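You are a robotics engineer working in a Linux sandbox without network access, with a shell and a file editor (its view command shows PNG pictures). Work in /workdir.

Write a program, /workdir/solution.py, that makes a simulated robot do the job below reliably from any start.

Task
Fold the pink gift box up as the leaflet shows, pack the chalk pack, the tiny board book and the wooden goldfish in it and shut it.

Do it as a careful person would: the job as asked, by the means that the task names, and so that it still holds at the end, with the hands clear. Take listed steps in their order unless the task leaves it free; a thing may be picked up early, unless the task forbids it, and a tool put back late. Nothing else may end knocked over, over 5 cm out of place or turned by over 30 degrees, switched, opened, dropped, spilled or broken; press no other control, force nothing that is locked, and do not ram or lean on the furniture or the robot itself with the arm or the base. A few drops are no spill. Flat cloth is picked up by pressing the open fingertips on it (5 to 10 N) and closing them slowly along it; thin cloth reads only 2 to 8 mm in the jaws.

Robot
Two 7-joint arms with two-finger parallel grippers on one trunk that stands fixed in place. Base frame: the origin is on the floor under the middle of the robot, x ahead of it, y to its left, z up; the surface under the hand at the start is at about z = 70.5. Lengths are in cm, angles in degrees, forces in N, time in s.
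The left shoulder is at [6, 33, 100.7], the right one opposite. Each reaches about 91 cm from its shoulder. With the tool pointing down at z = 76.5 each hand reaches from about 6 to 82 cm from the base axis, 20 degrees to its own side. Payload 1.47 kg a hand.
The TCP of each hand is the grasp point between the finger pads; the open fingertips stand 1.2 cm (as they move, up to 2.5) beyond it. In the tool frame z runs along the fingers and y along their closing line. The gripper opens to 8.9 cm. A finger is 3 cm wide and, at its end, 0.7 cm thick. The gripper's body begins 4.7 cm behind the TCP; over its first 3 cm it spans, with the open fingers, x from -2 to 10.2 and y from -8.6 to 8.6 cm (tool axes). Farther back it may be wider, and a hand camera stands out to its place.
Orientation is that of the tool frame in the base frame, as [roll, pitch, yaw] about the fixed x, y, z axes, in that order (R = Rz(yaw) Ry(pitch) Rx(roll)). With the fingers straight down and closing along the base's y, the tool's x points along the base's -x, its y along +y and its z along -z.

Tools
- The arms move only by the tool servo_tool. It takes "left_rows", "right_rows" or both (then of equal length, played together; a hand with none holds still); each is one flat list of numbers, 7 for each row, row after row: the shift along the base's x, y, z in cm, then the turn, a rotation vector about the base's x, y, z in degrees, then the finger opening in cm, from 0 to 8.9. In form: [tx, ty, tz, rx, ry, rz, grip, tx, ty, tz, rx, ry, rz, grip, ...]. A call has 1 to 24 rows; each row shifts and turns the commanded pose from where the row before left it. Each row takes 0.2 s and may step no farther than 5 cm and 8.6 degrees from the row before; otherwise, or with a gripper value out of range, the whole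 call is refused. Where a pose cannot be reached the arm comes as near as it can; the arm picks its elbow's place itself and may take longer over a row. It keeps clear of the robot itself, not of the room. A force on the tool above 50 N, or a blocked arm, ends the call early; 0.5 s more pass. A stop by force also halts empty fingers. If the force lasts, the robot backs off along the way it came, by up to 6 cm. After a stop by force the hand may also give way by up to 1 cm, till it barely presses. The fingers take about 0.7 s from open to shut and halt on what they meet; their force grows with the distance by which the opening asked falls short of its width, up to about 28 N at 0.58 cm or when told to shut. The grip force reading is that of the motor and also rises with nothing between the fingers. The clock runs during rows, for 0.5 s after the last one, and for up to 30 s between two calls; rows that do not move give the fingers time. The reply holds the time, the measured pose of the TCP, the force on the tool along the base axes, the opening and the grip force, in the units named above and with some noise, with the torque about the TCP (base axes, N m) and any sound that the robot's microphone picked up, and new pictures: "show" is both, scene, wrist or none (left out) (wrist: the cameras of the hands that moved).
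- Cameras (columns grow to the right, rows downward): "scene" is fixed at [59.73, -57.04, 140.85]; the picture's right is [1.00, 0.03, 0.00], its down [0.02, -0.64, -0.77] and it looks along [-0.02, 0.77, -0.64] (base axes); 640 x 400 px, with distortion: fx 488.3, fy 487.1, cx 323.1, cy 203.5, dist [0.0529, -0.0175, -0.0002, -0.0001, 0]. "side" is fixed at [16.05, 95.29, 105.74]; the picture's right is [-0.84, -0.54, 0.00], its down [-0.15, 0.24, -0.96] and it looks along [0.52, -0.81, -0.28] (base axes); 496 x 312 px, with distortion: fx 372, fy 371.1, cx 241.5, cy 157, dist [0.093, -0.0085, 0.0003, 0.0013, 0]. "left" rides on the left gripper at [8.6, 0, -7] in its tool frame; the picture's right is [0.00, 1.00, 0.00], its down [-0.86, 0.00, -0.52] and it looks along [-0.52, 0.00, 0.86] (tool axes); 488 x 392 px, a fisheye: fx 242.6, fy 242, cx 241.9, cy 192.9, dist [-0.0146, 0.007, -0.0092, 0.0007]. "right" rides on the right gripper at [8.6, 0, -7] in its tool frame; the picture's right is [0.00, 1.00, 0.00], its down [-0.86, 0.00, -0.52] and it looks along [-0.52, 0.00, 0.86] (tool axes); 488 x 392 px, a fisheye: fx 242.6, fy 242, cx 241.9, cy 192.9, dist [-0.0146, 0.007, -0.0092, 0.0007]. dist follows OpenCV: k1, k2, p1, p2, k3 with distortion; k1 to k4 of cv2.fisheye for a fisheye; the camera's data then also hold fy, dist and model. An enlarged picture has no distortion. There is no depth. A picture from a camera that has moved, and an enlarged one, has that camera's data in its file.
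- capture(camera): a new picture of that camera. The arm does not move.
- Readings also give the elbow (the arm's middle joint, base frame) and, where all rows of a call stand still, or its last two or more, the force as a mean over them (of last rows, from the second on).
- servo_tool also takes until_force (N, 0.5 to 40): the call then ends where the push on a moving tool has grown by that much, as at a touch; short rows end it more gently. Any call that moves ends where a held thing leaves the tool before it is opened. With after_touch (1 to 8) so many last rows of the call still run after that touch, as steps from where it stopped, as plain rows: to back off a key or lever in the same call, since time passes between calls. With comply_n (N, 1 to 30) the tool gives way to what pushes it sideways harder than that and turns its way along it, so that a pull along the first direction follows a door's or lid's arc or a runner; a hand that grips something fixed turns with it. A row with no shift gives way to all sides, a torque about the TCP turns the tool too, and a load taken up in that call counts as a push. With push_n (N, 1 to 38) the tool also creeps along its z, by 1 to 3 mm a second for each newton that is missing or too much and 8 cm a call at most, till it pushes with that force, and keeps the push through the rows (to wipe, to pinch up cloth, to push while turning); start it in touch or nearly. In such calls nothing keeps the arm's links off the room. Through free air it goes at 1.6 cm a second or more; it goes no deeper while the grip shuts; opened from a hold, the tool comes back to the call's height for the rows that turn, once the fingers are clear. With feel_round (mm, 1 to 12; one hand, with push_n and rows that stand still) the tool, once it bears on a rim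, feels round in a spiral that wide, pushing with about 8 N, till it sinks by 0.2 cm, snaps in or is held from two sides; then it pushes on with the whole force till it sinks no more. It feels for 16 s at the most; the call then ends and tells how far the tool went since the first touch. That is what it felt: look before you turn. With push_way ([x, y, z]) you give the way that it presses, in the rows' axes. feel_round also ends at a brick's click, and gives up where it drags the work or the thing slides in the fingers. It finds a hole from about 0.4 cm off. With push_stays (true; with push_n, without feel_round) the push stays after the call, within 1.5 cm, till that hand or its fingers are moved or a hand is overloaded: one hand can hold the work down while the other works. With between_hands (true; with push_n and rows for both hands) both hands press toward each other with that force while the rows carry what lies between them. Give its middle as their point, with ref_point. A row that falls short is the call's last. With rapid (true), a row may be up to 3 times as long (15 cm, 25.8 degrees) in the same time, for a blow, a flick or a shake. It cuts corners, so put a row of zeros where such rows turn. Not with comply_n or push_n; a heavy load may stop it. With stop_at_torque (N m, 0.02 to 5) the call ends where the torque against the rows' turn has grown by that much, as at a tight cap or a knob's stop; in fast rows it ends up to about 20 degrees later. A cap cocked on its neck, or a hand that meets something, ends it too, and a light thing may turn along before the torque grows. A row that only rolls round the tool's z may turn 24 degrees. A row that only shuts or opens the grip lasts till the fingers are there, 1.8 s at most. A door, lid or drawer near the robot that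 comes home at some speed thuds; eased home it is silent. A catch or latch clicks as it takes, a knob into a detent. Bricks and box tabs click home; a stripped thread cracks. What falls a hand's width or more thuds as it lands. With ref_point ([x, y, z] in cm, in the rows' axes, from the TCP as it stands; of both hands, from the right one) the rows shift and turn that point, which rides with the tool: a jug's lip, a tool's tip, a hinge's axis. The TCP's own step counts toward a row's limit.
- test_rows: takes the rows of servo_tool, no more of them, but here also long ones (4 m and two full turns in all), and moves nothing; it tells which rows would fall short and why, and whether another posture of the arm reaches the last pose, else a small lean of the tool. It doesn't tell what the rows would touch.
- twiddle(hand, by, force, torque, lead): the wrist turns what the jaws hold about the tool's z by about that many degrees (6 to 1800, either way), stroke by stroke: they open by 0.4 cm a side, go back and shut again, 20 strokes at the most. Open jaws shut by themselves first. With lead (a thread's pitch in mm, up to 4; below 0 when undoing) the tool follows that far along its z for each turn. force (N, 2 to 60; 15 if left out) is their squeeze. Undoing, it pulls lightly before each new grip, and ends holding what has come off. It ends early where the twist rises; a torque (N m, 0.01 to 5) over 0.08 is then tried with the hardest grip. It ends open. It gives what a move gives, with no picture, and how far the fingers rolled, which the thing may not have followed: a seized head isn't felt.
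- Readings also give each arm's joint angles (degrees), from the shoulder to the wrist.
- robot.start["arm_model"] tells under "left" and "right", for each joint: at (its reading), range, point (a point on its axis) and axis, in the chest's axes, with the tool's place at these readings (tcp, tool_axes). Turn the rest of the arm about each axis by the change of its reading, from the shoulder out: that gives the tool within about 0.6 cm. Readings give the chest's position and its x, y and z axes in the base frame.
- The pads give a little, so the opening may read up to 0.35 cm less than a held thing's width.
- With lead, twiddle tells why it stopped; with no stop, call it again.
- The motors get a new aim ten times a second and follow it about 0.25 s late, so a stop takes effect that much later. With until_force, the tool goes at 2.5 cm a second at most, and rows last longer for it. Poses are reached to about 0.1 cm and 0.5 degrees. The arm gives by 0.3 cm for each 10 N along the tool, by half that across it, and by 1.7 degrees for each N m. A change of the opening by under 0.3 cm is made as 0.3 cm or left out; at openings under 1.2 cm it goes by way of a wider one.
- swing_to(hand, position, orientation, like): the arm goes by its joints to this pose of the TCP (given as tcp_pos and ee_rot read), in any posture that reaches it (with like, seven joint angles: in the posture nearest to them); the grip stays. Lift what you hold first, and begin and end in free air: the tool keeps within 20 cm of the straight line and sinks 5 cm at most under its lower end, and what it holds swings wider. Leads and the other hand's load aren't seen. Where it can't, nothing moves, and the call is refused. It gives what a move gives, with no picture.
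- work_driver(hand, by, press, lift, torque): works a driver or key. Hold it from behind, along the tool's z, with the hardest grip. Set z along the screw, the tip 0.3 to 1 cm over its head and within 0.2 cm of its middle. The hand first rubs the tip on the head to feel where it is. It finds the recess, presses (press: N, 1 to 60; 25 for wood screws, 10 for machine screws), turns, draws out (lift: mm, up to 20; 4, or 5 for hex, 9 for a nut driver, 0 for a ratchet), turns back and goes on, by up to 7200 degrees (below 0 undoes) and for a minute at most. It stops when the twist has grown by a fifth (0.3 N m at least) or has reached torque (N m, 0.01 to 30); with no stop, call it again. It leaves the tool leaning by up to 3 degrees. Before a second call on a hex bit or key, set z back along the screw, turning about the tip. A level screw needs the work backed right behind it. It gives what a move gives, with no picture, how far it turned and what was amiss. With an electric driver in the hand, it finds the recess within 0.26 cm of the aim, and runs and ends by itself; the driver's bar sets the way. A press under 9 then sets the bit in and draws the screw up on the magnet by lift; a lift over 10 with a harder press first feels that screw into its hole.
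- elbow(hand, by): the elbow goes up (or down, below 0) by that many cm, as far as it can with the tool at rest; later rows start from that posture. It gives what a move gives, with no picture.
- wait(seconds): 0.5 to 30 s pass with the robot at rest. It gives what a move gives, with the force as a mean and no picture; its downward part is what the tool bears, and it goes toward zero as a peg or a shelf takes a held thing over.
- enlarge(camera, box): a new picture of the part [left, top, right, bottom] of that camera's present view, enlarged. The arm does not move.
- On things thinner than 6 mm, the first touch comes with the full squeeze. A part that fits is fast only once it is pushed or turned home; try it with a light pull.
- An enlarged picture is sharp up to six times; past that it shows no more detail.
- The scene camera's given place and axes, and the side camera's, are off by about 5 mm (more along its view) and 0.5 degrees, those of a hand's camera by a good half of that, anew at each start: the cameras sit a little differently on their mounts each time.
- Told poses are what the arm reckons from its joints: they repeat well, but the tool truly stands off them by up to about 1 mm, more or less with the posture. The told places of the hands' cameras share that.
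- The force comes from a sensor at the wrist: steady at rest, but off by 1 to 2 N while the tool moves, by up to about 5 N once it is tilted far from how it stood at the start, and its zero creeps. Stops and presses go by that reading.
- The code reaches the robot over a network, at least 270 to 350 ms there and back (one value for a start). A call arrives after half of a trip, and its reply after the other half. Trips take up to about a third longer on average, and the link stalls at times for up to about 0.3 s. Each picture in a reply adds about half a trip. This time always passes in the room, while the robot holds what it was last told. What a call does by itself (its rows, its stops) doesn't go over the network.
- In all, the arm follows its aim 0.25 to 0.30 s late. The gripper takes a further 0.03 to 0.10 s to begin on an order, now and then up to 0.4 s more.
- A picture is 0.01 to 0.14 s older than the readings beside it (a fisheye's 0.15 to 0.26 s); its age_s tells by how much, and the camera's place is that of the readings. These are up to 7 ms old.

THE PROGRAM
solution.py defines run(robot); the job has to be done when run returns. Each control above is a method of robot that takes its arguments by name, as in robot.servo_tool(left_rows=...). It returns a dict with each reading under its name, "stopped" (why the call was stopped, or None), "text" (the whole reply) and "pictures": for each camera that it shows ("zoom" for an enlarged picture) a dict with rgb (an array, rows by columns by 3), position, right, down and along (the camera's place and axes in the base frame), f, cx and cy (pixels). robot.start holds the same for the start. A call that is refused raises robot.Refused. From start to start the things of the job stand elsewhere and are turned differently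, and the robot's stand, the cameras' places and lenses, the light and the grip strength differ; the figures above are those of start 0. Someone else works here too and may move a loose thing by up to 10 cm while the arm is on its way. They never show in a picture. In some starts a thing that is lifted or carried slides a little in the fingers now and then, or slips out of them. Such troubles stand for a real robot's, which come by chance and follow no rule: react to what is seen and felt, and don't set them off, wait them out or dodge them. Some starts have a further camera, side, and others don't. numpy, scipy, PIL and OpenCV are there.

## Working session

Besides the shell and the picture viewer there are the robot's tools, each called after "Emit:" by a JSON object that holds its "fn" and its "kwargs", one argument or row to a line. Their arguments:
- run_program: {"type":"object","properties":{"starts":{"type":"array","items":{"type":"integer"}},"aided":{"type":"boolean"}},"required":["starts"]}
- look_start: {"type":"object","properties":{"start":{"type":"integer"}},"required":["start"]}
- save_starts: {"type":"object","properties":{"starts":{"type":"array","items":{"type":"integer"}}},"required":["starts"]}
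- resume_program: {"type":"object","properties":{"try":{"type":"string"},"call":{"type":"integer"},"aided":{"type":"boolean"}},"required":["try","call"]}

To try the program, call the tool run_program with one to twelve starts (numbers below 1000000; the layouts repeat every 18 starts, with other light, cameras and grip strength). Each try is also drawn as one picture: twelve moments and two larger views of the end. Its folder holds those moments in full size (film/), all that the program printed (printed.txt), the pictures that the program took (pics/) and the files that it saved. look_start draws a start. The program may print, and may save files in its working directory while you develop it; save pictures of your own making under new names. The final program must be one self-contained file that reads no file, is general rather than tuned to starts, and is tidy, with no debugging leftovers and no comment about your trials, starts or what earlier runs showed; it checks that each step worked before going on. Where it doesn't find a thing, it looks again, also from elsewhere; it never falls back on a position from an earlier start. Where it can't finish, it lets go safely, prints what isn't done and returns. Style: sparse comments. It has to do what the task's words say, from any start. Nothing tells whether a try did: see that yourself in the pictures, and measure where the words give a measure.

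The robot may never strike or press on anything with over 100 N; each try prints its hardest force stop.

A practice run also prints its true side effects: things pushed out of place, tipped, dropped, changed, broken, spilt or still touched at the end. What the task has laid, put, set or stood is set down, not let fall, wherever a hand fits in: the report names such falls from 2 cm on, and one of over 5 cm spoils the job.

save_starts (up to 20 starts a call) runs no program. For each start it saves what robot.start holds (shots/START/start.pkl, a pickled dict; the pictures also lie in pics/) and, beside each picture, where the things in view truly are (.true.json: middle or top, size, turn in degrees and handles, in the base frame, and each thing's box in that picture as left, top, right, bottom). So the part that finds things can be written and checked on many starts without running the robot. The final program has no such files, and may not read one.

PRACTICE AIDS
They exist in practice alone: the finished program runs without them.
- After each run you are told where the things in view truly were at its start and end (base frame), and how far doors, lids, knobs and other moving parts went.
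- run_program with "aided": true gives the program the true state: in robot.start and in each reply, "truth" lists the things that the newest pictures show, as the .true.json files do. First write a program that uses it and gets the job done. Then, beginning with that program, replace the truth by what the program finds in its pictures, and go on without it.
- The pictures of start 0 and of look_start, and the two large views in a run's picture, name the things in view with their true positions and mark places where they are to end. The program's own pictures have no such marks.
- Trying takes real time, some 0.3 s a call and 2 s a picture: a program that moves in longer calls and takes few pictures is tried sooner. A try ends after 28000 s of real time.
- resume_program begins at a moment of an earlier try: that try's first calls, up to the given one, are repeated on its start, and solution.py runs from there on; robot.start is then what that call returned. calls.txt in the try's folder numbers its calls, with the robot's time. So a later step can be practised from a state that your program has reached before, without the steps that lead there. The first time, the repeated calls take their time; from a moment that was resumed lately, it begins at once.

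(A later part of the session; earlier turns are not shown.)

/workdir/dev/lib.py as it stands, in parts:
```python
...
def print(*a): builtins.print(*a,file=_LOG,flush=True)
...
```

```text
truly, at the end (base frame, cm): pink gift box middle [55.8, 26.1, 70.6], turned -120.0 degrees; chalk pack middle [58.7, 29.5, 71.6], turned -30.0 degrees; pink gift box inside top [56.1, 25.9, 70.8], turned -120.0 degrees; tiny board book middle [54.0, 22.0, 71.6], turned 60.0 degrees; wooden goldfish middle [56.7, 25.7, 71.6], turned 150.0 degrees; pink gift box left wall top middle [60.1, 33.5, 76.5], turned to 88.4 degrees (shut 90.0, open 0.0); pink gift box lid middle [55.8, 26.1, 76.2], turned to 91.5 degrees (shut 90.0, open 0.0); pink gift box left lid wing middle [59.7, 32.7, 74.1], turned to 90.5 degrees (shut 90.0, open 0.0); pink gift box left front ear middle [57.4, 35.0, 73.4], turned to 89.5 degrees (shut 90.0, open 0.0); pink gift box left inner wall middle [59.9, 33.2, 73.6], turned to 90.9 degrees (shut 90.0, open 0.0); pink gift box left outer wall middle [60.2, 33.8, 73.6], turned to 89.5 degrees (shut 90.0, open 0.0); pink gift box right wall top middle [51.5, 18.8, 76.5], turned to 88.3 degrees (shut 90.0, open 0.0); pink gift box left back ear middle [62.6, 32.0, 73.4], turned to 89.5 degrees (shut 90.0, open 0.0); pink gift box front wall middle [51.1, 28.9, 73.5], turned to 89.3 degrees (shut 90.0, open 0.0); pink gift box tuck flap middle [51.3, 28.7, 73.4], turned to 88.1 degrees (shut 90.0, open 0.0); pink gift box right back ear middle [54.0, 17.3, 73.4], turned to 89.5 degrees (shut 90.0, open 0.0)
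truly, parts that move: pink gift box front wall turns from 90 (shut) to 0 (open) degrees: 0 at the start, 0 to 139.2 on the way, 89.3 at the end; pink gift box right front ear turns from 90 (shut) to 0 (open) degrees: -0 at the start, -9.1 to 90 on the way, 89.5 at the end; pink gift box left front ear turns from 90 (shut) to 0 (open) degrees: -0 at the start, -9.1 to 90 on the way, 89.5 at the end; pink gift box right outer wall turns from 90 (shut) to 0 (open) degrees: -0 at the start, -0 to 90.4 on the way, 89.5 at the end; pink gift box right wall top turns from 90 (shut) to 0 (open) degrees: 0 at the start, 0 to 99.6 on the way, 88.3 at the end; pink gift box left outer wall turns from 90 (shut) to 0 (open) degrees: -0 at the start, -0 to 90.4 on the way, 89.5 at the end; pink gift box right inner wall turns from 90 (shut) to 0 (open) degrees: 0 at the start, 0 to 109.3 on the way, 91 at the end; pink gift box left wall top turns from 90 (shut) to 0 (open) degrees: 0 at the start, 0 to 89.5 on the way, 88.4 at the end

start 2023: the program ran to its end; ended at 1077 s after 329 calls; force stops 0; side effects: none; picture: runs/086_start2023/film.png
truly, at the start (base frame, cm): pink gift box middle [59.5, 21.7, 70.6], turned -128.0 degrees; chalk pack middle [61.4, -17.4, 71.9], turned -93.0 degrees; pink gift box inside top [59.8, 21.4, 70.8], turned -128.0 degrees; tiny board book middle [57.1, -28.3, 71.9], turned -76.0 degrees; wooden goldfish middle [52.5, -17.3, 71.9], turned -80.0 degrees; wooden play tray middle [56.9, -23.8, 71.2], turned -88.0 degrees; pink gift box right front ear middle [46.3, 18.3, 70.6], turned to -0.0 degrees (shut 90.0, open 0.0); pink gift box right wall top middle [50.2, 9.9, 70.6], turned to 0.0 degrees (shut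 90.0, open 0.0); pink gift box right outer wall middle [52.2, 12.5, 70.6], turned to -0.0 degrees (shut 90.0, open 0.0); pink gift box right inner wall middle [48.2, 7.5, 70.6], turned to 0.0 degrees (shut 90.0, open 0.0); pink gift box front wall middle [53.0, 26.8, 70.6], turned to 0.0 degrees (shut 90.0, open 0.0); pink gift box right back ear middle [59.1, 8.1, 70.6], turned to 0.0 degrees (shut 90.0, open 0.0); blue stacking ring middle [78.5, -12.0, 71.4], turned -90.0 degrees; pink gift box back wall middle [66.0, 16.5, 70.6], turned to -0.0 degrees (shut 90.0, open 0.0); blue cylinder block middle [80.8, -24.3, 72.4], turned -73.0 degrees; pink gift box right lid wing middle [66.3, 3.7, 70.6], turned to 0.0 degrees (shut 90.0, open 0.0)
truly, at the end (base frame, cm): pink gift box middle [49.4, 20.6, 70.6], turned -102.0 degrees; chalk pack middle [51.4, 24.9, 71.6], turned 166.0 degrees; pink gift box inside top [49.8, 20.5, 70.8], turned -102.0 degrees; tiny board book middle [49.4, 16.0, 71.6], turned -11.0 degrees; wooden goldfish middle [50.4, 20.8, 71.6], turned -15.0 degrees; pink gift box left wall top middle [51.1, 28.9, 76.5], turned to 86.3 degrees (shut 90.0, open 0.0); pink gift box lid middle [49.4, 20.6, 76.2], turned to 91.5 degrees (shut 90.0, open 0.0); pink gift box left lid wing middle [51.0, 28.0, 74.1], turned to 91.8 degrees (shut 90.0, open 0.0); pink gift box left front ear middle [48.1, 29.5, 73.4], turned to 89.5 degrees (shut 90.0, open 0.0); pink gift box right wall top middle [47.6, 12.2, 76.5], turned to 87.7 degrees (shut 90.0, open 0.0); pink gift box left inner wall middle [51.1, 28.5, 73.6], turned to 93.0 degrees (shut 90.0, open 0.0); pink gift box left outer wall middle [51.2, 29.2, 73.6], turned to 89.5 degrees (shut 90.0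, open 0.0); pink gift box left back ear middle [54.1, 28.3, 73.4], turned to 89.5 degrees (shut 90.0, open 0.0); pink gift box front wall middle [44.1, 21.7, 73.5], turned to 89.3 degrees (shut 90.0, open 0.0); pink gift box tuck flap middle [44.4, 21.6, 73.4], turned to 88.1 degrees (shut 90.0, open 0.0); pink gift box right front ear middle [44.7, 12.9, 73.4], turned to 89.5 degrees (shut 90.0, open 0.0)
truly, parts that move: pink gift box right front ear turns from 90 (shut) to 0 (open) degrees: -0 at the start, -5.3 to 90 on the way, 89.5 at the end; pink gift box right wall top turns from 90 (shut) to 0 (open) degrees: 0 at the start, 0 to 99.3 on the way, 87.7 at the end; pink gift box right outer wall turns from 90 (shut) to 0 (open) degrees: -0 at the start, -0 to 90.4 on the way, 89.5 at the end; pink gift box right inner wall turns from 90 (shut) to 0 (open) degrees: 0 at the start, 0 to 109 on the way, 91.6 at the end; pink gift box front wall turns from 90 (shut) to 0 (open) degrees: 0 at the start, 0 to 137.4 on the way, 89.3 at the end; pink gift box right back ear turns from 90 (shut) to 0 (open) degrees: 0 at the start, -9.4 to 150.5 on the way, 89.5 at the end; pink gift box back wall turns from 90 (shut) to 0 (open) degrees: -0 at the start, -0 to 140.6 on the way, 91.1 at the end; pink gift box right lid wing turns from 90 (shut) to 0 (open) degrees: 0 at the start, 0 to 147 on the way, 88.9 at the end

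start 2025: the program ran to its end; ended at 1102 s after 343 calls; force stops 0; side effects: none; picture: runs/086_start2025/film.png
truly, at the start (base frame, cm): pink gift box middle [57.0, 28.5, 70.6], turned -115.0 degrees; chalk pack middle [60.9, -6.7, 71.9], turned -101.0 degrees; pink gift box inside top [57.4, 28.4, 70.8], turned -115.0 degrees; tiny board book middle [55.3, -16.9, 71.9], turned -84.0 degrees; wooden goldfish middle [52.1, -5.4, 71.9], turned -88.0 degrees; wooden play tray middle [55.7, -12.4, 71.2], turned -96.0 degrees; pink gift box front wall middle [49.5, 32.0, 70.6], turned to 0.0 degrees (shut 90.0, open 0.0); pink gift box right front ear middle [45.0, 22.1, 70.6], turned to -0.0 degrees (shut 90.0, open 0.0); pink gift box right inner wall middle [49.4, 12.0, 70.6], turned to 0.0 degrees (shut 90.0, open 0.0); pink gift box right wall top middle [50.7, 14.9, 70.6], turned to 0.0 degrees (shut 90.0, open 0.0); pink gift box right outer wall middle [52.1, 17.9, 70.6], turned to -0.0 degrees (shut 90.0, open 0.0); blue cylinder block middle [80.8, -14.3, 72.4], turned -73.0 degrees; blue stacking ring middle [78.5, -2.0, 71.4], turned -90.0 degrees; pink gift box left front ear middle [54.1, 41.8, 70.6], turned to -0.0 degrees (shut 90.0, open 0.0); pink gift box right back ear middle [59.9, 15.3, 70.6], turned to 0.0 degrees (shut 90.0, open 0.0); pink gift box right lid wing middle [67.9, 12.7, 70.6], turned to 0.0 degrees (shut 90.0, open 0.0)
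truly, at the end (base frame, cm): pink gift box middle [49.6, 24.1, 70.6], turned -110.0 degrees; chalk pack middle [52.2, 28.4, 71.6], turned -19.0 degrees; pink gift box inside top [50.0, 24.0, 70.8], turned -110.0 degrees; tiny board book middle [49.3, 19.7, 71.6], turned -19.0 degrees; wooden goldfish middle [50.8, 24.1, 71.6], turned -15.0 degrees; pink gift box left wall top middle [52.5, 32.2, 76.5], turned to 85.0 degrees (shut 90.0, open 0.0); pink gift box lid middle [49.7, 24.1, 76.2], turned to 91.5 degrees (shut 90.0, open 0.0); pink gift box left lid wing middle [52.3, 31.3, 74.1], turned to 91.4 degrees (shut 90.0, open 0.0); pink gift box left front ear middle [49.6, 33.2, 73.4], turned to 89.5 degrees (shut 90.0, open 0.0); pink gift box right wall top middle [46.8, 16.1, 76.5], turned to 88.0 degrees (shut 90.0, open 0.0); pink gift box left inner wall middle [52.4, 31.8, 73.7], turned to 94.3 degrees (shut 90.0, open 0.0); pink gift box left outer wall middle [52.6, 32.5, 73.6], turned to 89.5 degrees (shut 90.0, open 0.0); pink gift box left back ear middle [55.3, 31.2, 73.4], turned to 89.5 degrees (shut 90.0, open 0.0); pink gift box front wall middle [44.5, 26.0, 73.5], turned to 89.4 degrees (shut 90.0, open 0.0); pink gift box tuck flap middle [44.8, 25.9, 73.4], turned to 88.1 degrees (shut 90.0, open 0.0); pink gift box right front ear middle [43.9, 17.2, 73.4], turned to 89.5 degrees (shut 90.0, open 0.0)
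truly, parts that move: pink gift box front wall turns from 90 (shut) to 0 (open) degrees: 0 at the start, 0 to 139.3 on the way, 89.4 at the end; pink gift box right front ear turns from 90 (shut) to 0 (open) degrees: -0 at the start, -9.4 to 90 on the way, 89.5 at the end; pink gift box right inner wall turns from 90 (shut) to 0 (open) degrees: 0 at the start, 0 to 109.4 on the way, 91.3 at the end; pink gift box right wall top turns from 90 (shut) to 0 (open) degrees: 0 at the start, 0 to 99.3 on the way, 88 at the end; pink gift box right outer wall turns from 90 (shut) to 0 (open) degrees: -0 at the start, -0 to 90.4 on the way, 89.5 at the end; pink gift box left front ear turns from 90 (shut) to 0 (open) degrees: -0 at the start, -9.4 to 89.7 on the way, 89.5 at the end; pink gift box right back ear turns from 90 (shut) to 0 (open) degrees: 0 at the start, -12.4 to 151.1 on the way, 89.5 at the end; pink gift box right lid wing turns from 90 (shut) to 0 (open) degrees: 0 at the start, 0 to 146.9 on the way, 88.9 at the end

start 2027: the program ran to its end; ended at 1098 s after 338 calls; force stops 0; side effects: none; picture: runs/086_start2027/film.png
truly, at the start (base frame, cm): pink gift box middle [59.7, 20.1, 70.6], turned -92.0 degrees; chalk pack middle [56.6, -21.5, 71.9], turned 86.0 degrees; pink gift box inside top [60.1, 20.1, 70.8], turned -92.0 degrees; tiny board book middle [61.0, -10.7, 71.9], turned 103.0 degrees; wooden goldfish middle [65.5, -21.7, 71.9], turned 99.0 degrees; wooden play tray middle [61.0, -15.2, 71.2], turned 91.0 degrees; pink gift box front wall middle [51.4, 20.3, 70.6], turned to 0.0 degrees (shut 90.0, open 0.0); pink gift box right inner wall middle [59.2, 1.9, 70.6], turned to 0.0 degrees (shut 90.0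, open 0.0); pink gift box right front ear middle [51.2, 9.4, 70.6], turned to -0.0 degrees (shut 90.0, open 0.0); pink gift box left front ear middle [51.9, 31.2, 70.6], turned to -0.0 degrees (shut 90.0, open 0.0); pink gift box right wall top middle [59.3, 5.1, 70.6], turned to 0.0 degrees (shut 90.0, open 0.0); middle birch drawer middle [63.1, -22.8, 59.1], slid to 0.0 (shut 0.0, open 30.4); pink gift box right outer wall middle [59.4, 8.3, 70.6], turned to -0.0 degrees (shut 90.0, open 0.0); pink gift box left outer wall middle [60.0, 31.8, 70.6], turned to -0.0 degrees (shut 90.0, open 0.0); pink gift box left wall top middle [60.1, 35.1, 70.6], turned to 0.0 degrees (shut 90.0, open 0.0); pink gift box back wall middle [68.0, 19.8, 70.6], turned to -0.0 degrees (shut 90.0, open 0.0)
truly, at the end (base frame, cm): pink gift box middle [54.5, 11.8, 70.6], turned -69.0 degrees; chalk pack middle [54.0, 17.0, 71.6], turned 20.0 degrees; pink gift box inside top [54.8, 12.0, 70.8], turned -69.0 degrees; tiny board book middle [56.8, 8.3, 71.6], turned -160.0 degrees; wooden goldfish middle [55.7, 13.0, 71.6], turned -155.0 degrees; pink gift box right wall top middle [57.5, 3.9, 76.5], turned to 88.0 degrees (shut 90.0, open 0.0); pink gift box lid middle [54.5, 11.9, 76.2], turned to 91.5 degrees (shut 90.0, open 0.0); pink gift box right lid wing middle [57.3, 4.7, 74.1], turned to 91.1 degrees (shut 90.0, open 0.0); pink gift box right front ear middle [54.7, 2.8, 73.4], turned to 89.5 degrees (shut 90.0, open 0.0); pink gift box right inner wall middle [57.4, 4.2, 73.6], turned to 91.3 degrees (shut 90.0, open 0.0); pink gift box right outer wall middle [57.7, 3.6, 73.6], turned to 89.5 degrees (shut 90.0, open 0.0); pink gift box right back ear middle [60.3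, 5.0, 73.4], turned to 89.5 degrees (shut 90.0, open 0.0); pink gift box front wall middle [49.4, 9.9, 73.5], turned to 89.4 degrees (shut 90.0, open 0.0); pink gift box tuck flap middle [49.7, 10.0, 73.4], turned to 88.1 degrees (shut 90.0, open 0.0); pink gift box left wall top middle [51.4, 19.8, 76.5], turned to 89.0 degrees (shut 90.0, open 0.0); pink gift box left front ear middle [48.5, 18.7, 73.4], turned to 89.5 degrees (shut 90.0, open 0.0)
truly, parts that move: pink gift box front wall turns from 90 (shut) to 0 (open) degrees: 0 at the start, 0 to 139 on the way, 89.4 at the end; pink gift box right inner wall turns from 90 (shut) to 0 (open) degrees: 0 at the start, 0 to 109.4 on the way, 91.3 at the end; pink gift box right front ear turns from 90 (shut) to 0 (open) degrees: -0 at the start, -8.7 to 90 on the way, 89.5 at the end; pink gift box left front ear turns from 90 (shut) to 0 (open) degrees: -0 at the start, -8.7 to 89.8 on the way, 89.5 at the end; pink gift box right wall top turns from 90 (shut) to 0 (open) degrees: 0 at the start, 0 to 99.2 on the way, 88 at the end; middle birch drawer slides from 0 (shut) to 304 (open) mm: 0 at the start, 0 to 0 on the way, 0 at the end; pink gift box right outer wall turns from 90 (shut) to 0 (open) degrees: -0 at the start, -0 to 90.4 on the way, 89.5 at the end; pink gift box left outer wall turns from 90 (shut) to 0 (open) degrees: -0 at the start, -0 to 90.3 on the way, 89.5 at the end

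start 2028: the program ran to its end; ended at 1124 s after 347 calls; force stops 0; side effects: none; picture: runs/086_start2028/film.png
truly, at the start (base frame, cm): pink gift box middle [59.5, 20.1, 70.6], turned -79.0 degrees; chalk pack middle [49.4, -23.4, 71.9], turned 77.0 degrees; pink gift box inside top [59.9, 20.2, 70.8], turned -79.0 degrees; tiny board book middle [55.4, -13.5, 71.9], turned 94.0 degrees; wooden goldfish middle [58.1, -25.1, 71.9], turned 90.0 degrees; wooden play tray middle [54.8, -17.9, 71.2], turned 82.0 degrees; pink gift box front wall middle [51.4, 18.5, 70.6], turned to 0.0 degrees (shut 90.0, open 0.0); pink gift box left front ear middle [49.4, 29.2, 70.6], turned to -0.0 degrees (shut 90.0, open 0.0); green hexagon block middle [80.8, -19.9, 72.4], turned -39.0 degrees; glockenspiel mallet middle [71.2, -37.0, 71.3], turned -90.0 degrees; pink gift box right front ear middle [53.6, 7.9, 70.6], turned to -0.0 degrees (shut 90.0, open 0.0); pink gift box left outer wall middle [57.2, 31.6, 70.6], turned to -0.0 degrees (shut 90.0, open 0.0); pink gift box right inner wall middle [63.0, 2.3, 70.6], turned to 0.0 degrees (shut 90.0, open 0.0); blue cylinder block middle [80.8, -9.3, 72.4], turned -73.0 degrees; yellow triangle block middle [83.5, -14.3, 72.4], turned -56.0 degrees; pink gift box left wall top middle [56.6, 34.8, 70.6], turned to 0.0 degrees (shut 90.0, open 0.0)
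truly, at the end (base frame, cm): pink gift box middle [49.5, 26.1, 70.6], turned -109.0 degrees; chalk pack middle [52.0, 30.3, 71.6], turned 160.0 degrees; pink gift box inside top [49.8, 25.9, 70.8], turned -109.0 degrees; tiny board book middle [48.9, 21.7, 71.6], turned 72.0 degrees; wooden goldfish middle [50.9, 26.0, 71.6], turned 157.0 degrees; pink gift box left wall top middle [52.3, 34.1, 76.5], turned to 86.2 degrees (shut 90.0, open 0.0); pink gift box lid middle [49.5, 26.0, 76.2], turned to 91.5 degrees (shut 90.0, open 0.0); pink gift box left lid wing middle [52.1, 33.3, 74.1], turned to 90.0 degrees (shut 90.0, open 0.0); pink gift box left front ear middle [49.4, 35.1, 73.4], turned to 89.5 degrees (shut 90.0, open 0.0); pink gift box left inner wall middle [52.2, 33.7, 73.6], turned to 93.1 degrees (shut 90.0, open 0.0); pink gift box right wall top middle [46.6, 18.0, 76.5], turned to 89.8 degrees (shut 90.0, open 0.0); pink gift box left outer wall middle [52.4, 34.4, 73.6], turned to 89.5 degrees (shut 90.0, open 0.0); pink gift box left back ear middle [55.1, 33.1, 73.4], turned to 89.5 degrees (shut 90.0, open 0.0); pink gift box front wall middle [44.3, 27.9, 73.5], turned to 89.4 degrees (shut 90.0, open 0.0); pink gift box tuck flap middle [44.6, 27.8, 73.4], turned to 88.0 degrees (shut 90.0, open 0.0); pink gift box right front ear middle [43.7, 19.1, 73.4], turned to 89.5 degrees (shut 90.0, open 0.0)
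truly, parts that move: pink gift box front wall turns from 90 (shut) to 0 (open) degrees: 0 at the start, 0 to 138.1 on the way, 89.4 at the end; pink gift box left front ear turns from 90 (shut) to 0 (open) degrees: -0 at the start, -6.9 to 90 on the way, 89.5 at the end; pink gift box right front ear turns from 90 (shut) to 0 (open) degrees: -0 at the start, -6.9 to 90 on the way, 89.5 at the end; pink gift box left outer wall turns from 90 (shut) to 0 (open) degrees: -0 at the start, -0 to 90.4 on the way, 89.5 at the end; pink gift box right inner wall turns from 90 (shut) to 0 (open) degrees: 0 at the start, 0 to 108.8 on the way, 89.4 at the end; pink gift box left wall top turns from 90 (shut) to 0 (open) degrees: 0 at the start, 0 to 88.9 on the way, 86.2 at the end; pink gift box left inner wall turns from 90 (shut) to 0 (open) degrees: 0 at the start, 0 to 112.6 on the way, 93.1 at the end; pink gift box left back ear turns from 90 (shut) to 0 (open) degrees: 0 at the start, -0.9 to 131.2 on the way, 89.5 at the end

start 2029: the program ran to its end; ended at 1185 s after 359 calls; force stops 0; side effects: none; picture: runs/086_start2029/film.png
truly, at the start (base frame, cm): pink gift box middle [56.2, 24.7, 70.6], turned -126.0 degrees; chalk pack middle [61.2, -6.2, 71.9], turned -90.0 degrees; pink gift box inside top [56.5, 24.4, 70.8], turned -126.0 degrees; tiny board book middle [57.6, -17.3, 71.9], turned -73.0 degrees; wooden goldfish middle [52.3, -6.6, 71.9], turned -77.0 degrees; pink gift box left front ear middle [56.1, 38.3, 70.6], turned to -0.0 degrees (shut 90.0, open 0.0); pink gift box front wall middle [49.6, 29.6, 70.6], turned to 0.0 degrees (shut 90.0, open 0.0); pink gift box left outer wall middle [63.2, 34.1, 70.6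], turned to -0.0 degrees (shut 90.0, open 0.0); pink gift box left wall top middle [65.1, 36.7, 70.6], turned to 0.0 degrees (shut 90.0, open 0.0); pink gift box left inner wall middle [67.0, 39.3, 70.6], turned to 0.0 degrees (shut 90.0, open 0.0); pink gift box left back ear middle [69.2, 28.6, 70.6], turned to 0.0 degrees (shut 90.0, open 0.0); pink gift box back wall middle [62.9, 19.7, 70.6], turned to -0.0 degrees (shut 90.0, open 0.0); pink gift box right front ear middle [43.2, 20.7, 70.6], turned to -0.0 degrees (shut 90.0, open 0.0); pink gift box right outer wall middle [49.3, 15.2, 70.6], turned to -0.0 degrees (shut 90.0, open 0.0); pink gift box right wall top middle [47.3, 12.6, 70.6], turned to 0.0 degrees (shut 90.0, open 0.0); pink gift box right back ear middle [56.4, 11.1, 70.6], turned to 0.0 degrees (shut 90.0, open 0.0)
truly, at the end (base frame, cm): pink gift box middle [49.2, 25.9, 70.6], turned -110.0 degrees; chalk pack middle [51.7, 30.4, 71.6], turned 161.0 degrees; pink gift box inside top [49.6, 25.8, 70.8], turned -110.0 degrees; tiny board book middle [48.8, 21.6, 71.6], turned -18.0 degrees; wooden goldfish middle [50.1, 26.4, 71.6], turned -25.0 degrees; pink gift box left wall top middle [52.2, 33.9, 76.5], turned to 89.5 degrees (shut 90.0, open 0.0); pink gift box lid middle [49.3, 25.9, 76.2], turned to 91.5 degrees (shut 90.0, open 0.0); pink gift box left lid wing middle [52.0, 33.1, 74.1], turned to 88.9 degrees (shut 90.0, open 0.0); pink gift box left front ear middle [49.3, 34.9, 73.4], turned to 89.5 degrees (shut 90.0, open 0.0); pink gift box right wall top middle [46.3, 17.9, 76.5], turned to 87.5 degrees (shut 90.0, open 0.0); pink gift box left inner wall middle [52.0, 33.5, 73.6], turned to 89.8 degrees (shut 90.0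, open 0.0); pink gift box left outer wall middle [52.3, 34.2, 73.6], turned to 89.5 degrees (shut 90.0, open 0.0); pink gift box left back ear middle [55.0, 32.9, 73.4], turned to 89.5 degrees (shut 90.0, open 0.0); pink gift box front wall middle [44.1, 27.8, 73.5], turned to 89.3 degrees (shut 90.0, open 0.0); pink gift box tuck flap middle [44.4, 27.7, 73.4], turned to 88.1 degrees (shut 90.0, open 0.0); pink gift box right front ear middle [43.4, 19.0, 73.4], turned to 89.5 degrees (shut 90.0, open 0.0)
truly, parts that move: pink gift box left front ear turns from 90 (shut) to 0 (open) degrees: -0 at the start, -7.1 to 90 on the way, 89.5 at the end; pink gift box front wall turns from 90 (shut) to 0 (open) degrees: 0 at the start, 0 to 138.2 on the way, 89.3 at the end; pink gift box left outer wall turns from 90 (shut) to 0 (open) degrees: -0 at the start, -0 to 90.4 on the way, 89.5 at the end; pink gift box left wall top turns from 90 (shut) to 0 (open) degrees: 0 at the start, 0 to 92.1 on the way, 89.5 at the end; pink gift box left inner wall turns from 90 (shut) to 0 (open) degrees: 0 at the start, 0 to 109.5 on the way, 89.8 at the end; pink gift box left back ear turns from 90 (shut) to 0 (open) degrees: 0 at the start, -8.8 to 127.6 on the way, 89.5 at the end; pink gift box back wall turns from 90 (shut) to 0 (open) degrees: -0 at the start, -0 to 145.4 on the way, 91 at the end; pink gift box right front ear turns from 90 (shut) to 0 (open) degrees: -0 at the start, -7.1 to 90.1 on the way, 89.5 at the end

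start 2030: the program ran to its end; ended at 1221 s after 392 calls; force stops 0; side effects: none; picture: runs/086_start2030/film.png
truly, at the start (base frame, cm): pink gift box middle [58.1, 35.4, 70.6], turned -88.0 degrees; chalk pack middle [62.8, 2.2, 71.9], turned -88.0 degrees; pink gift box inside top [58.5, 35.4, 70.8], turned -88.0 degrees; tiny board book middle [59.6, -9.0, 71.9], turned -71.0 degrees; wooden goldfish middle [53.9, 1.5, 71.9], turned -75.0 degrees; pink gift box front wall middle [49.9, 35.1, 70.6], turned to 0.0 degrees (shut 90.0, open 0.0); pink gift box left front ear middle [49.6, 45.9, 70.6], turned to -0.0 degrees (shut 90.0, open 0.0); pink gift box left outer wall middle [57.7, 47.1, 70.6], turned to -0.0 degrees (shut 90.0, open 0.0); pink gift box back wall middle [66.4, 35.7, 70.6], turned to -0.0 degrees (shut 90.0, open 0.0); pink gift box right front ear middle [50.4, 24.2, 70.6], turned to -0.0 degrees (shut 90.0, open 0.0); pink gift box left wall top middle [57.6, 50.4, 70.6], turned to 0.0 degrees (shut 90.0, open 0.0); pink gift box right outer wall middle [58.6, 23.7, 70.6], turned to -0.0 degrees (shut 90.0, open 0.0); pink gift box left back ear middle [65.9, 46.5, 70.6], turned to 0.0 degrees (shut 90.0, open 0.0); pink gift box left inner wall middle [57.5, 53.5, 70.6], turned to 0.0 degrees (shut 90.0, open 0.0); pink gift box right back ear middle [66.7, 24.8, 70.6], turned to 0.0 degrees (shut 90.0, open 0.0); pink gift box right wall top middle [58.7, 20.4, 70.6], turned to 0.0 degrees (shut 90.0, open 0.0)
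truly, at the end (base frame, cm): pink gift box middle [49.1, 21.8, 70.6], turned -75.0 degrees; chalk pack middle [48.5, 26.8, 71.6], turned -165.0 degrees; pink gift box inside top [49.5, 21.9, 70.8], turned -75.0 degrees; tiny board book middle [50.9, 17.9, 71.6], turned 15.0 degrees; wooden goldfish middle [49.7, 22.4, 71.6], turned -170.0 degrees; pink gift box right wall top middle [51.2, 13.5, 76.5], turned to 88.6 degrees (shut 90.0, open 0.0); pink gift box lid middle [49.1, 21.8, 76.2], turned to 91.5 degrees (shut 90.0, open 0.0); pink gift box right front ear middle [48.3, 12.8, 73.4], turned to 89.5 degrees (shut 90.0, open 0.0); pink gift box left wall top middle [46.9, 30.0, 76.5], turned to 89.7 degrees (shut 90.0, open 0.0); pink gift box right lid wing middle [51.1, 14.3, 74.1], turned to 88.9 degrees (shut 90.0, open 0.0); pink gift box front wall middle [43.8, 20.4, 73.5], turned to 89.3 degrees (shut 90.0, open 0.0); pink gift box tuck flap middle [44.1, 20.5, 73.4], turned to 88.1 degrees (shut 90.0, open 0.0); pink gift box right inner wall middle [51.1, 13.9, 73.6], turned to 90.7 degrees (shut 90.0, open 0.0); pink gift box right outer wall middle [51.3, 13.2, 73.6], turned to 89.5 degrees (shut 90.0, open 0.0); pink gift box left front ear middle [44.0, 29.2, 73.4], turned to 89.5 degrees (shut 90.0, open 0.0); pink gift box right back ear middle [54.1, 14.3, 73.4], turned to 89.5 degrees (shut 90.0, open 0.0)
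truly, parts that move: pink gift box front wall turns from 90 (shut) to 0 (open) degrees: 0 at the start, 0 to 140.8 on the way, 89.3 at the end; pink gift box left front ear turns from 90 (shut) to 0 (open) degrees: -0 at the start, -12.4 to 89.8 on the way, 89.5 at the end; pink gift box left outer wall turns from 90 (shut) to 0 (open) degrees: -0 at the start, -0 to 90.3 on the way, 89.5 at the end; pink gift box back wall turns from 90 (shut) to 0 (open) degrees: -0 at the start, -0 to 143 on the way, 91.1 at the end; pink gift box right front ear turns from 90 (shut) to 0 (open) degrees: -0 at the start, -12.4 to 90 on the way, 89.5 at the end; pink gift box left wall top turns from 90 (shut) to 0 (open) degrees: 0 at the start, 0 to 91.5 on the way, 89.7 at the end; pink gift box right outer wall turns from 90 (shut) to 0 (open) degrees: -0 at the start, -0.1 to 90.4 on the way, 89.5 at the end; pink gift box left back ear turns from 90 (shut) to 0 (open) degrees: 0 at the start, -1 to 125.1 on the way, 89.5 at the end
fold the front wall: the box doesn't go where it is needed
```

```bash
cd /workdir; md5sum solution.py; for d in runs/086_*; do echo "$d: $(cat $d/printed.txt | tr '\n' '|')"; done; ls runs/086_start2018/film; python - <<'E'
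import numpy as np
E={2021:((57.1,30.1,-129),(60.7,33.6),(55.0,26.7),(58.3,30.3)),2024:((48.8,21.8,-76),(48.4,26.6),(50.7,18.0),(49.3,22.5)),2018:((44.4,26.1,-104),(46.2,30.6),(43.5,22.1),(45.1,26.4)),
2019:((55,26.1,-119),(58,29.9),(53.9,21.9),(55.8,26.3)),2020:((45.6,24.2,-103),(47.3,28.4),(45.5,19.5),(46.2,24.4)),2022:((55.8,26.1,-120),(58.7,29.5),(54,22),(56.7,25.7)),
2023:((49.4,20.6,-102),(51.4,24.9),(49.4,16),(50.4,20.8)),2025:((49.6,24.1,-110),(52.2,28.4),(49.3,19.7),(50.8,24.1)),2027:((54.5,11.8,-69),(54,17),(56.8,8.3),(55.7,13)),
2028:((49.5,26.1,-109),(52,30.3),(48.9,21.7),(50.9,26)),2029:((49.2,25.9,-110),(51.7,30.4),(48.8,21.6),(50.1,26.4)),2030:((49.1,21.8,-75),(48.5,26.8),(50.9,17.9),(49.7,22.4))}
for n,(b,*t) in E.items():
    a=np.radians(b[2]+90); R=np.array([[np.cos(a),-np.sin(a)],[np.sin(a),np.cos(a)]])
    print(n,((np.array(t)-b[:2])@R).round(1).tolist())
E
```

```text
79282ebf192e01f61e5032d811a82256  solution.py
runs/086_start2018: pack the tiny board book: stopped in row 14 (right hand): the held thing left the tool; the commanded pose is now the measured one|
runs/086_start2019: 
runs/086_start2020: shut the lid: the right hand can't reach|
runs/086_start2021: fold the left wing: the right hand can't reach|
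runs/086_start2022: 
runs/086_start2023: 
runs/086_start2024: 
runs/086_start2025: 
runs/086_start2027: 
runs/086_start2028: 
runs/086_start2029: 
runs/086_start2030: fold the front wall: the box doesn't go where it is needed|
00_0s.png
01_39s.png
02_74s.png
03_137s.png
04_193s.png
05_282s.png
06_399s.png
07_557s.png
08_732s.png
09_906s.png
10_1062s.png
11_1241s.png
2021 [[0.6, 5.0], [0.5, -4.0], [0.8, 0.9]]
2024 [[0.8, 4.8], [0.9, -4.1], [0.7, 0.6]]
2018 [[0.7, 4.8], [0.1, -4.1], [0.6, 0.5]]
2019 [[0.8, 4.8], [1.1, -4.2], [0.6, 0.6]]
2020 [[0.7, 4.5], [1.0, -4.6], [0.5, 0.3]]
2022 [[0.8, 4.4], [0.5, -4.5], [1.0, 0.1]]
2023 [[1.1, 4.6], [1.0, -4.5], [0.9, 0.4]]
2025 [[1.0, 4.9], [1.2, -4.2], [1.1, 0.4]]
2027 [[1.4, 5.0], [0.9, -4.1], [1.6, 0.7]]
2028 [[1.0, 4.8], [0.9, -4.4], [1.4, 0.4]]
2029 [[0.8, 5.1], [1.1, -4.2], [0.7, 0.8]]
2030 [[0.7, 5.0], [0.7, -4.2], [0.7, 0.4]]
```

View /workdir/runs/086_start2018/film.png

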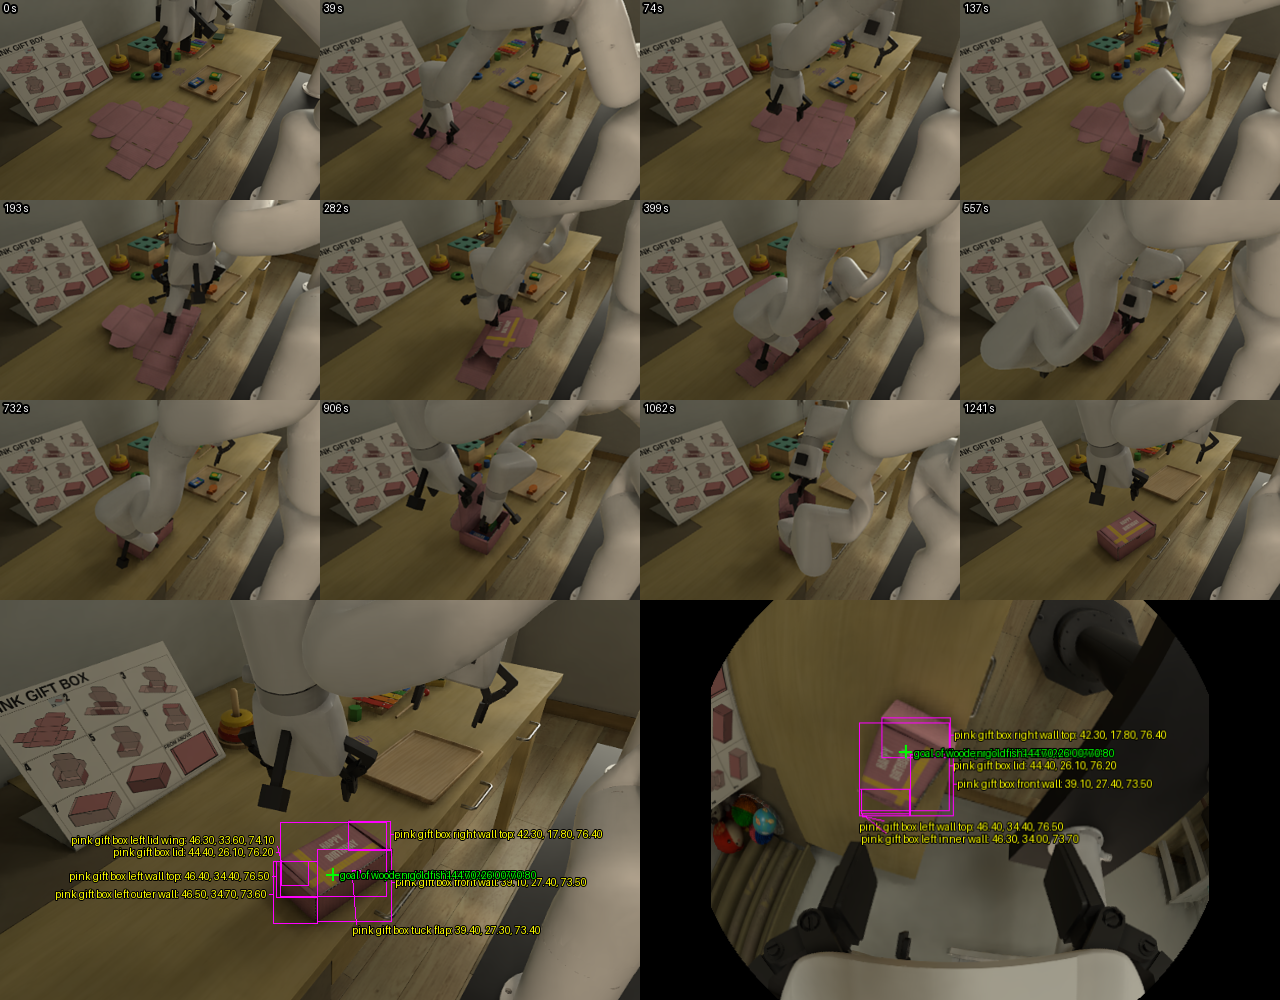

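View /workdir/runs/086_start2030/film.png

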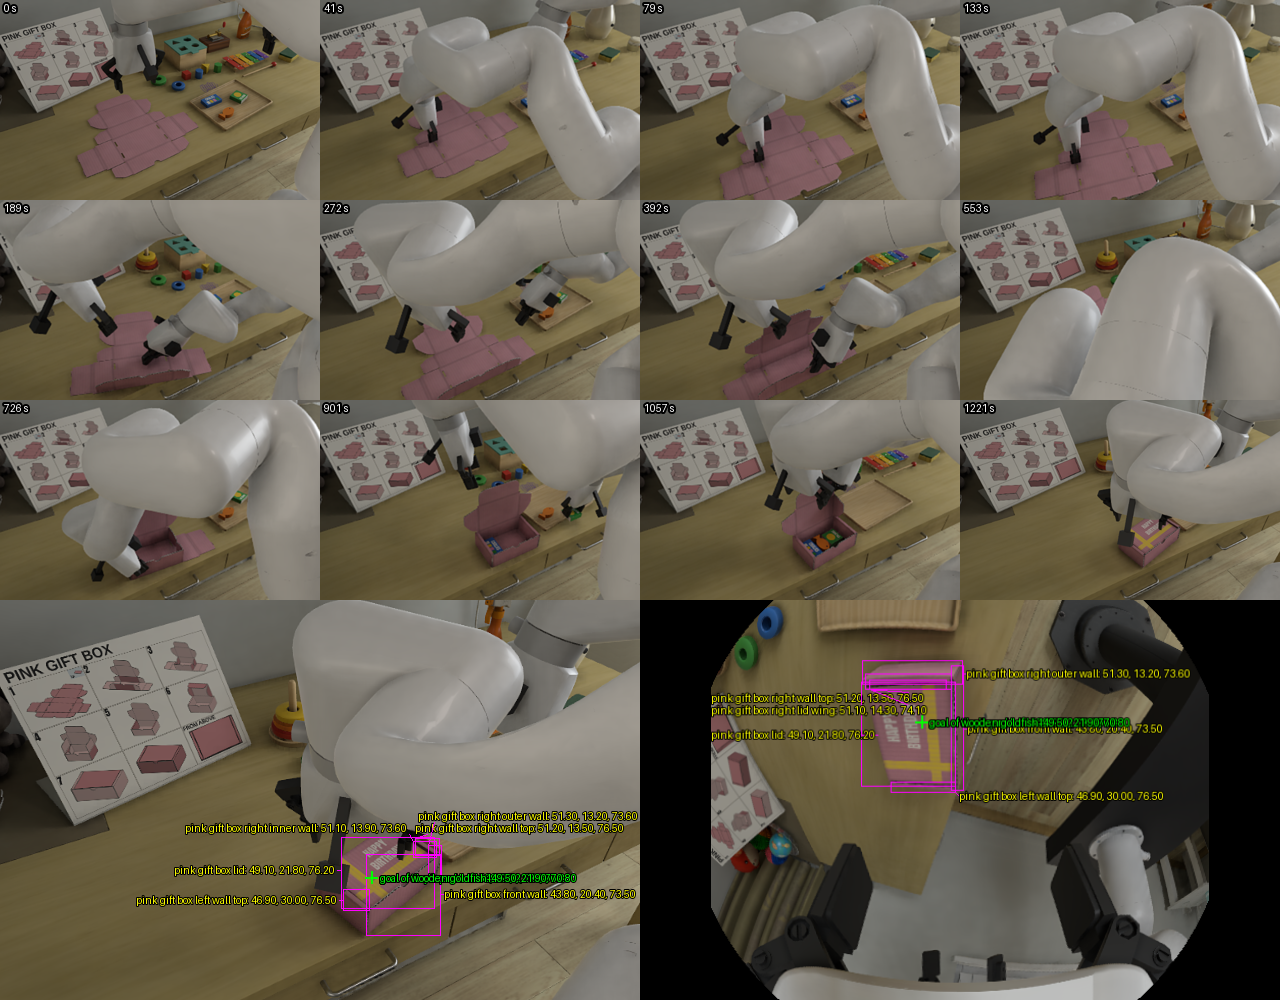

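```bash
cd /workdir; python - <<'E'
import glob,cv2,numpy as np,json
T=[]
for d in sorted(glob.glob('runs/086_*')):
    f=sorted(glob.glob(d+'/pics/*_left.png'))[-1]; im=cv2.imread(f)[20:260,84:404].copy()
    cv2.putText(im,d[-4:],(4,16),0,.55,(255,255,255),2); T.append(im)
cv2.imwrite('ends086.png',np.vstack([np.hstack(T[i:i+4]) for i in (0,4,8)]))
E
grep -n -i "left the tool\|thud" runs/086_start2018/calls.txt | cut -c1-300 | head; sed -n 1,3p runs/086_start2018/calls.txt | cut -c1-200
```

```text
1 5.7 s servo_tool
2 8.8 s servo_tool
3 10.1 s servo_tool
```

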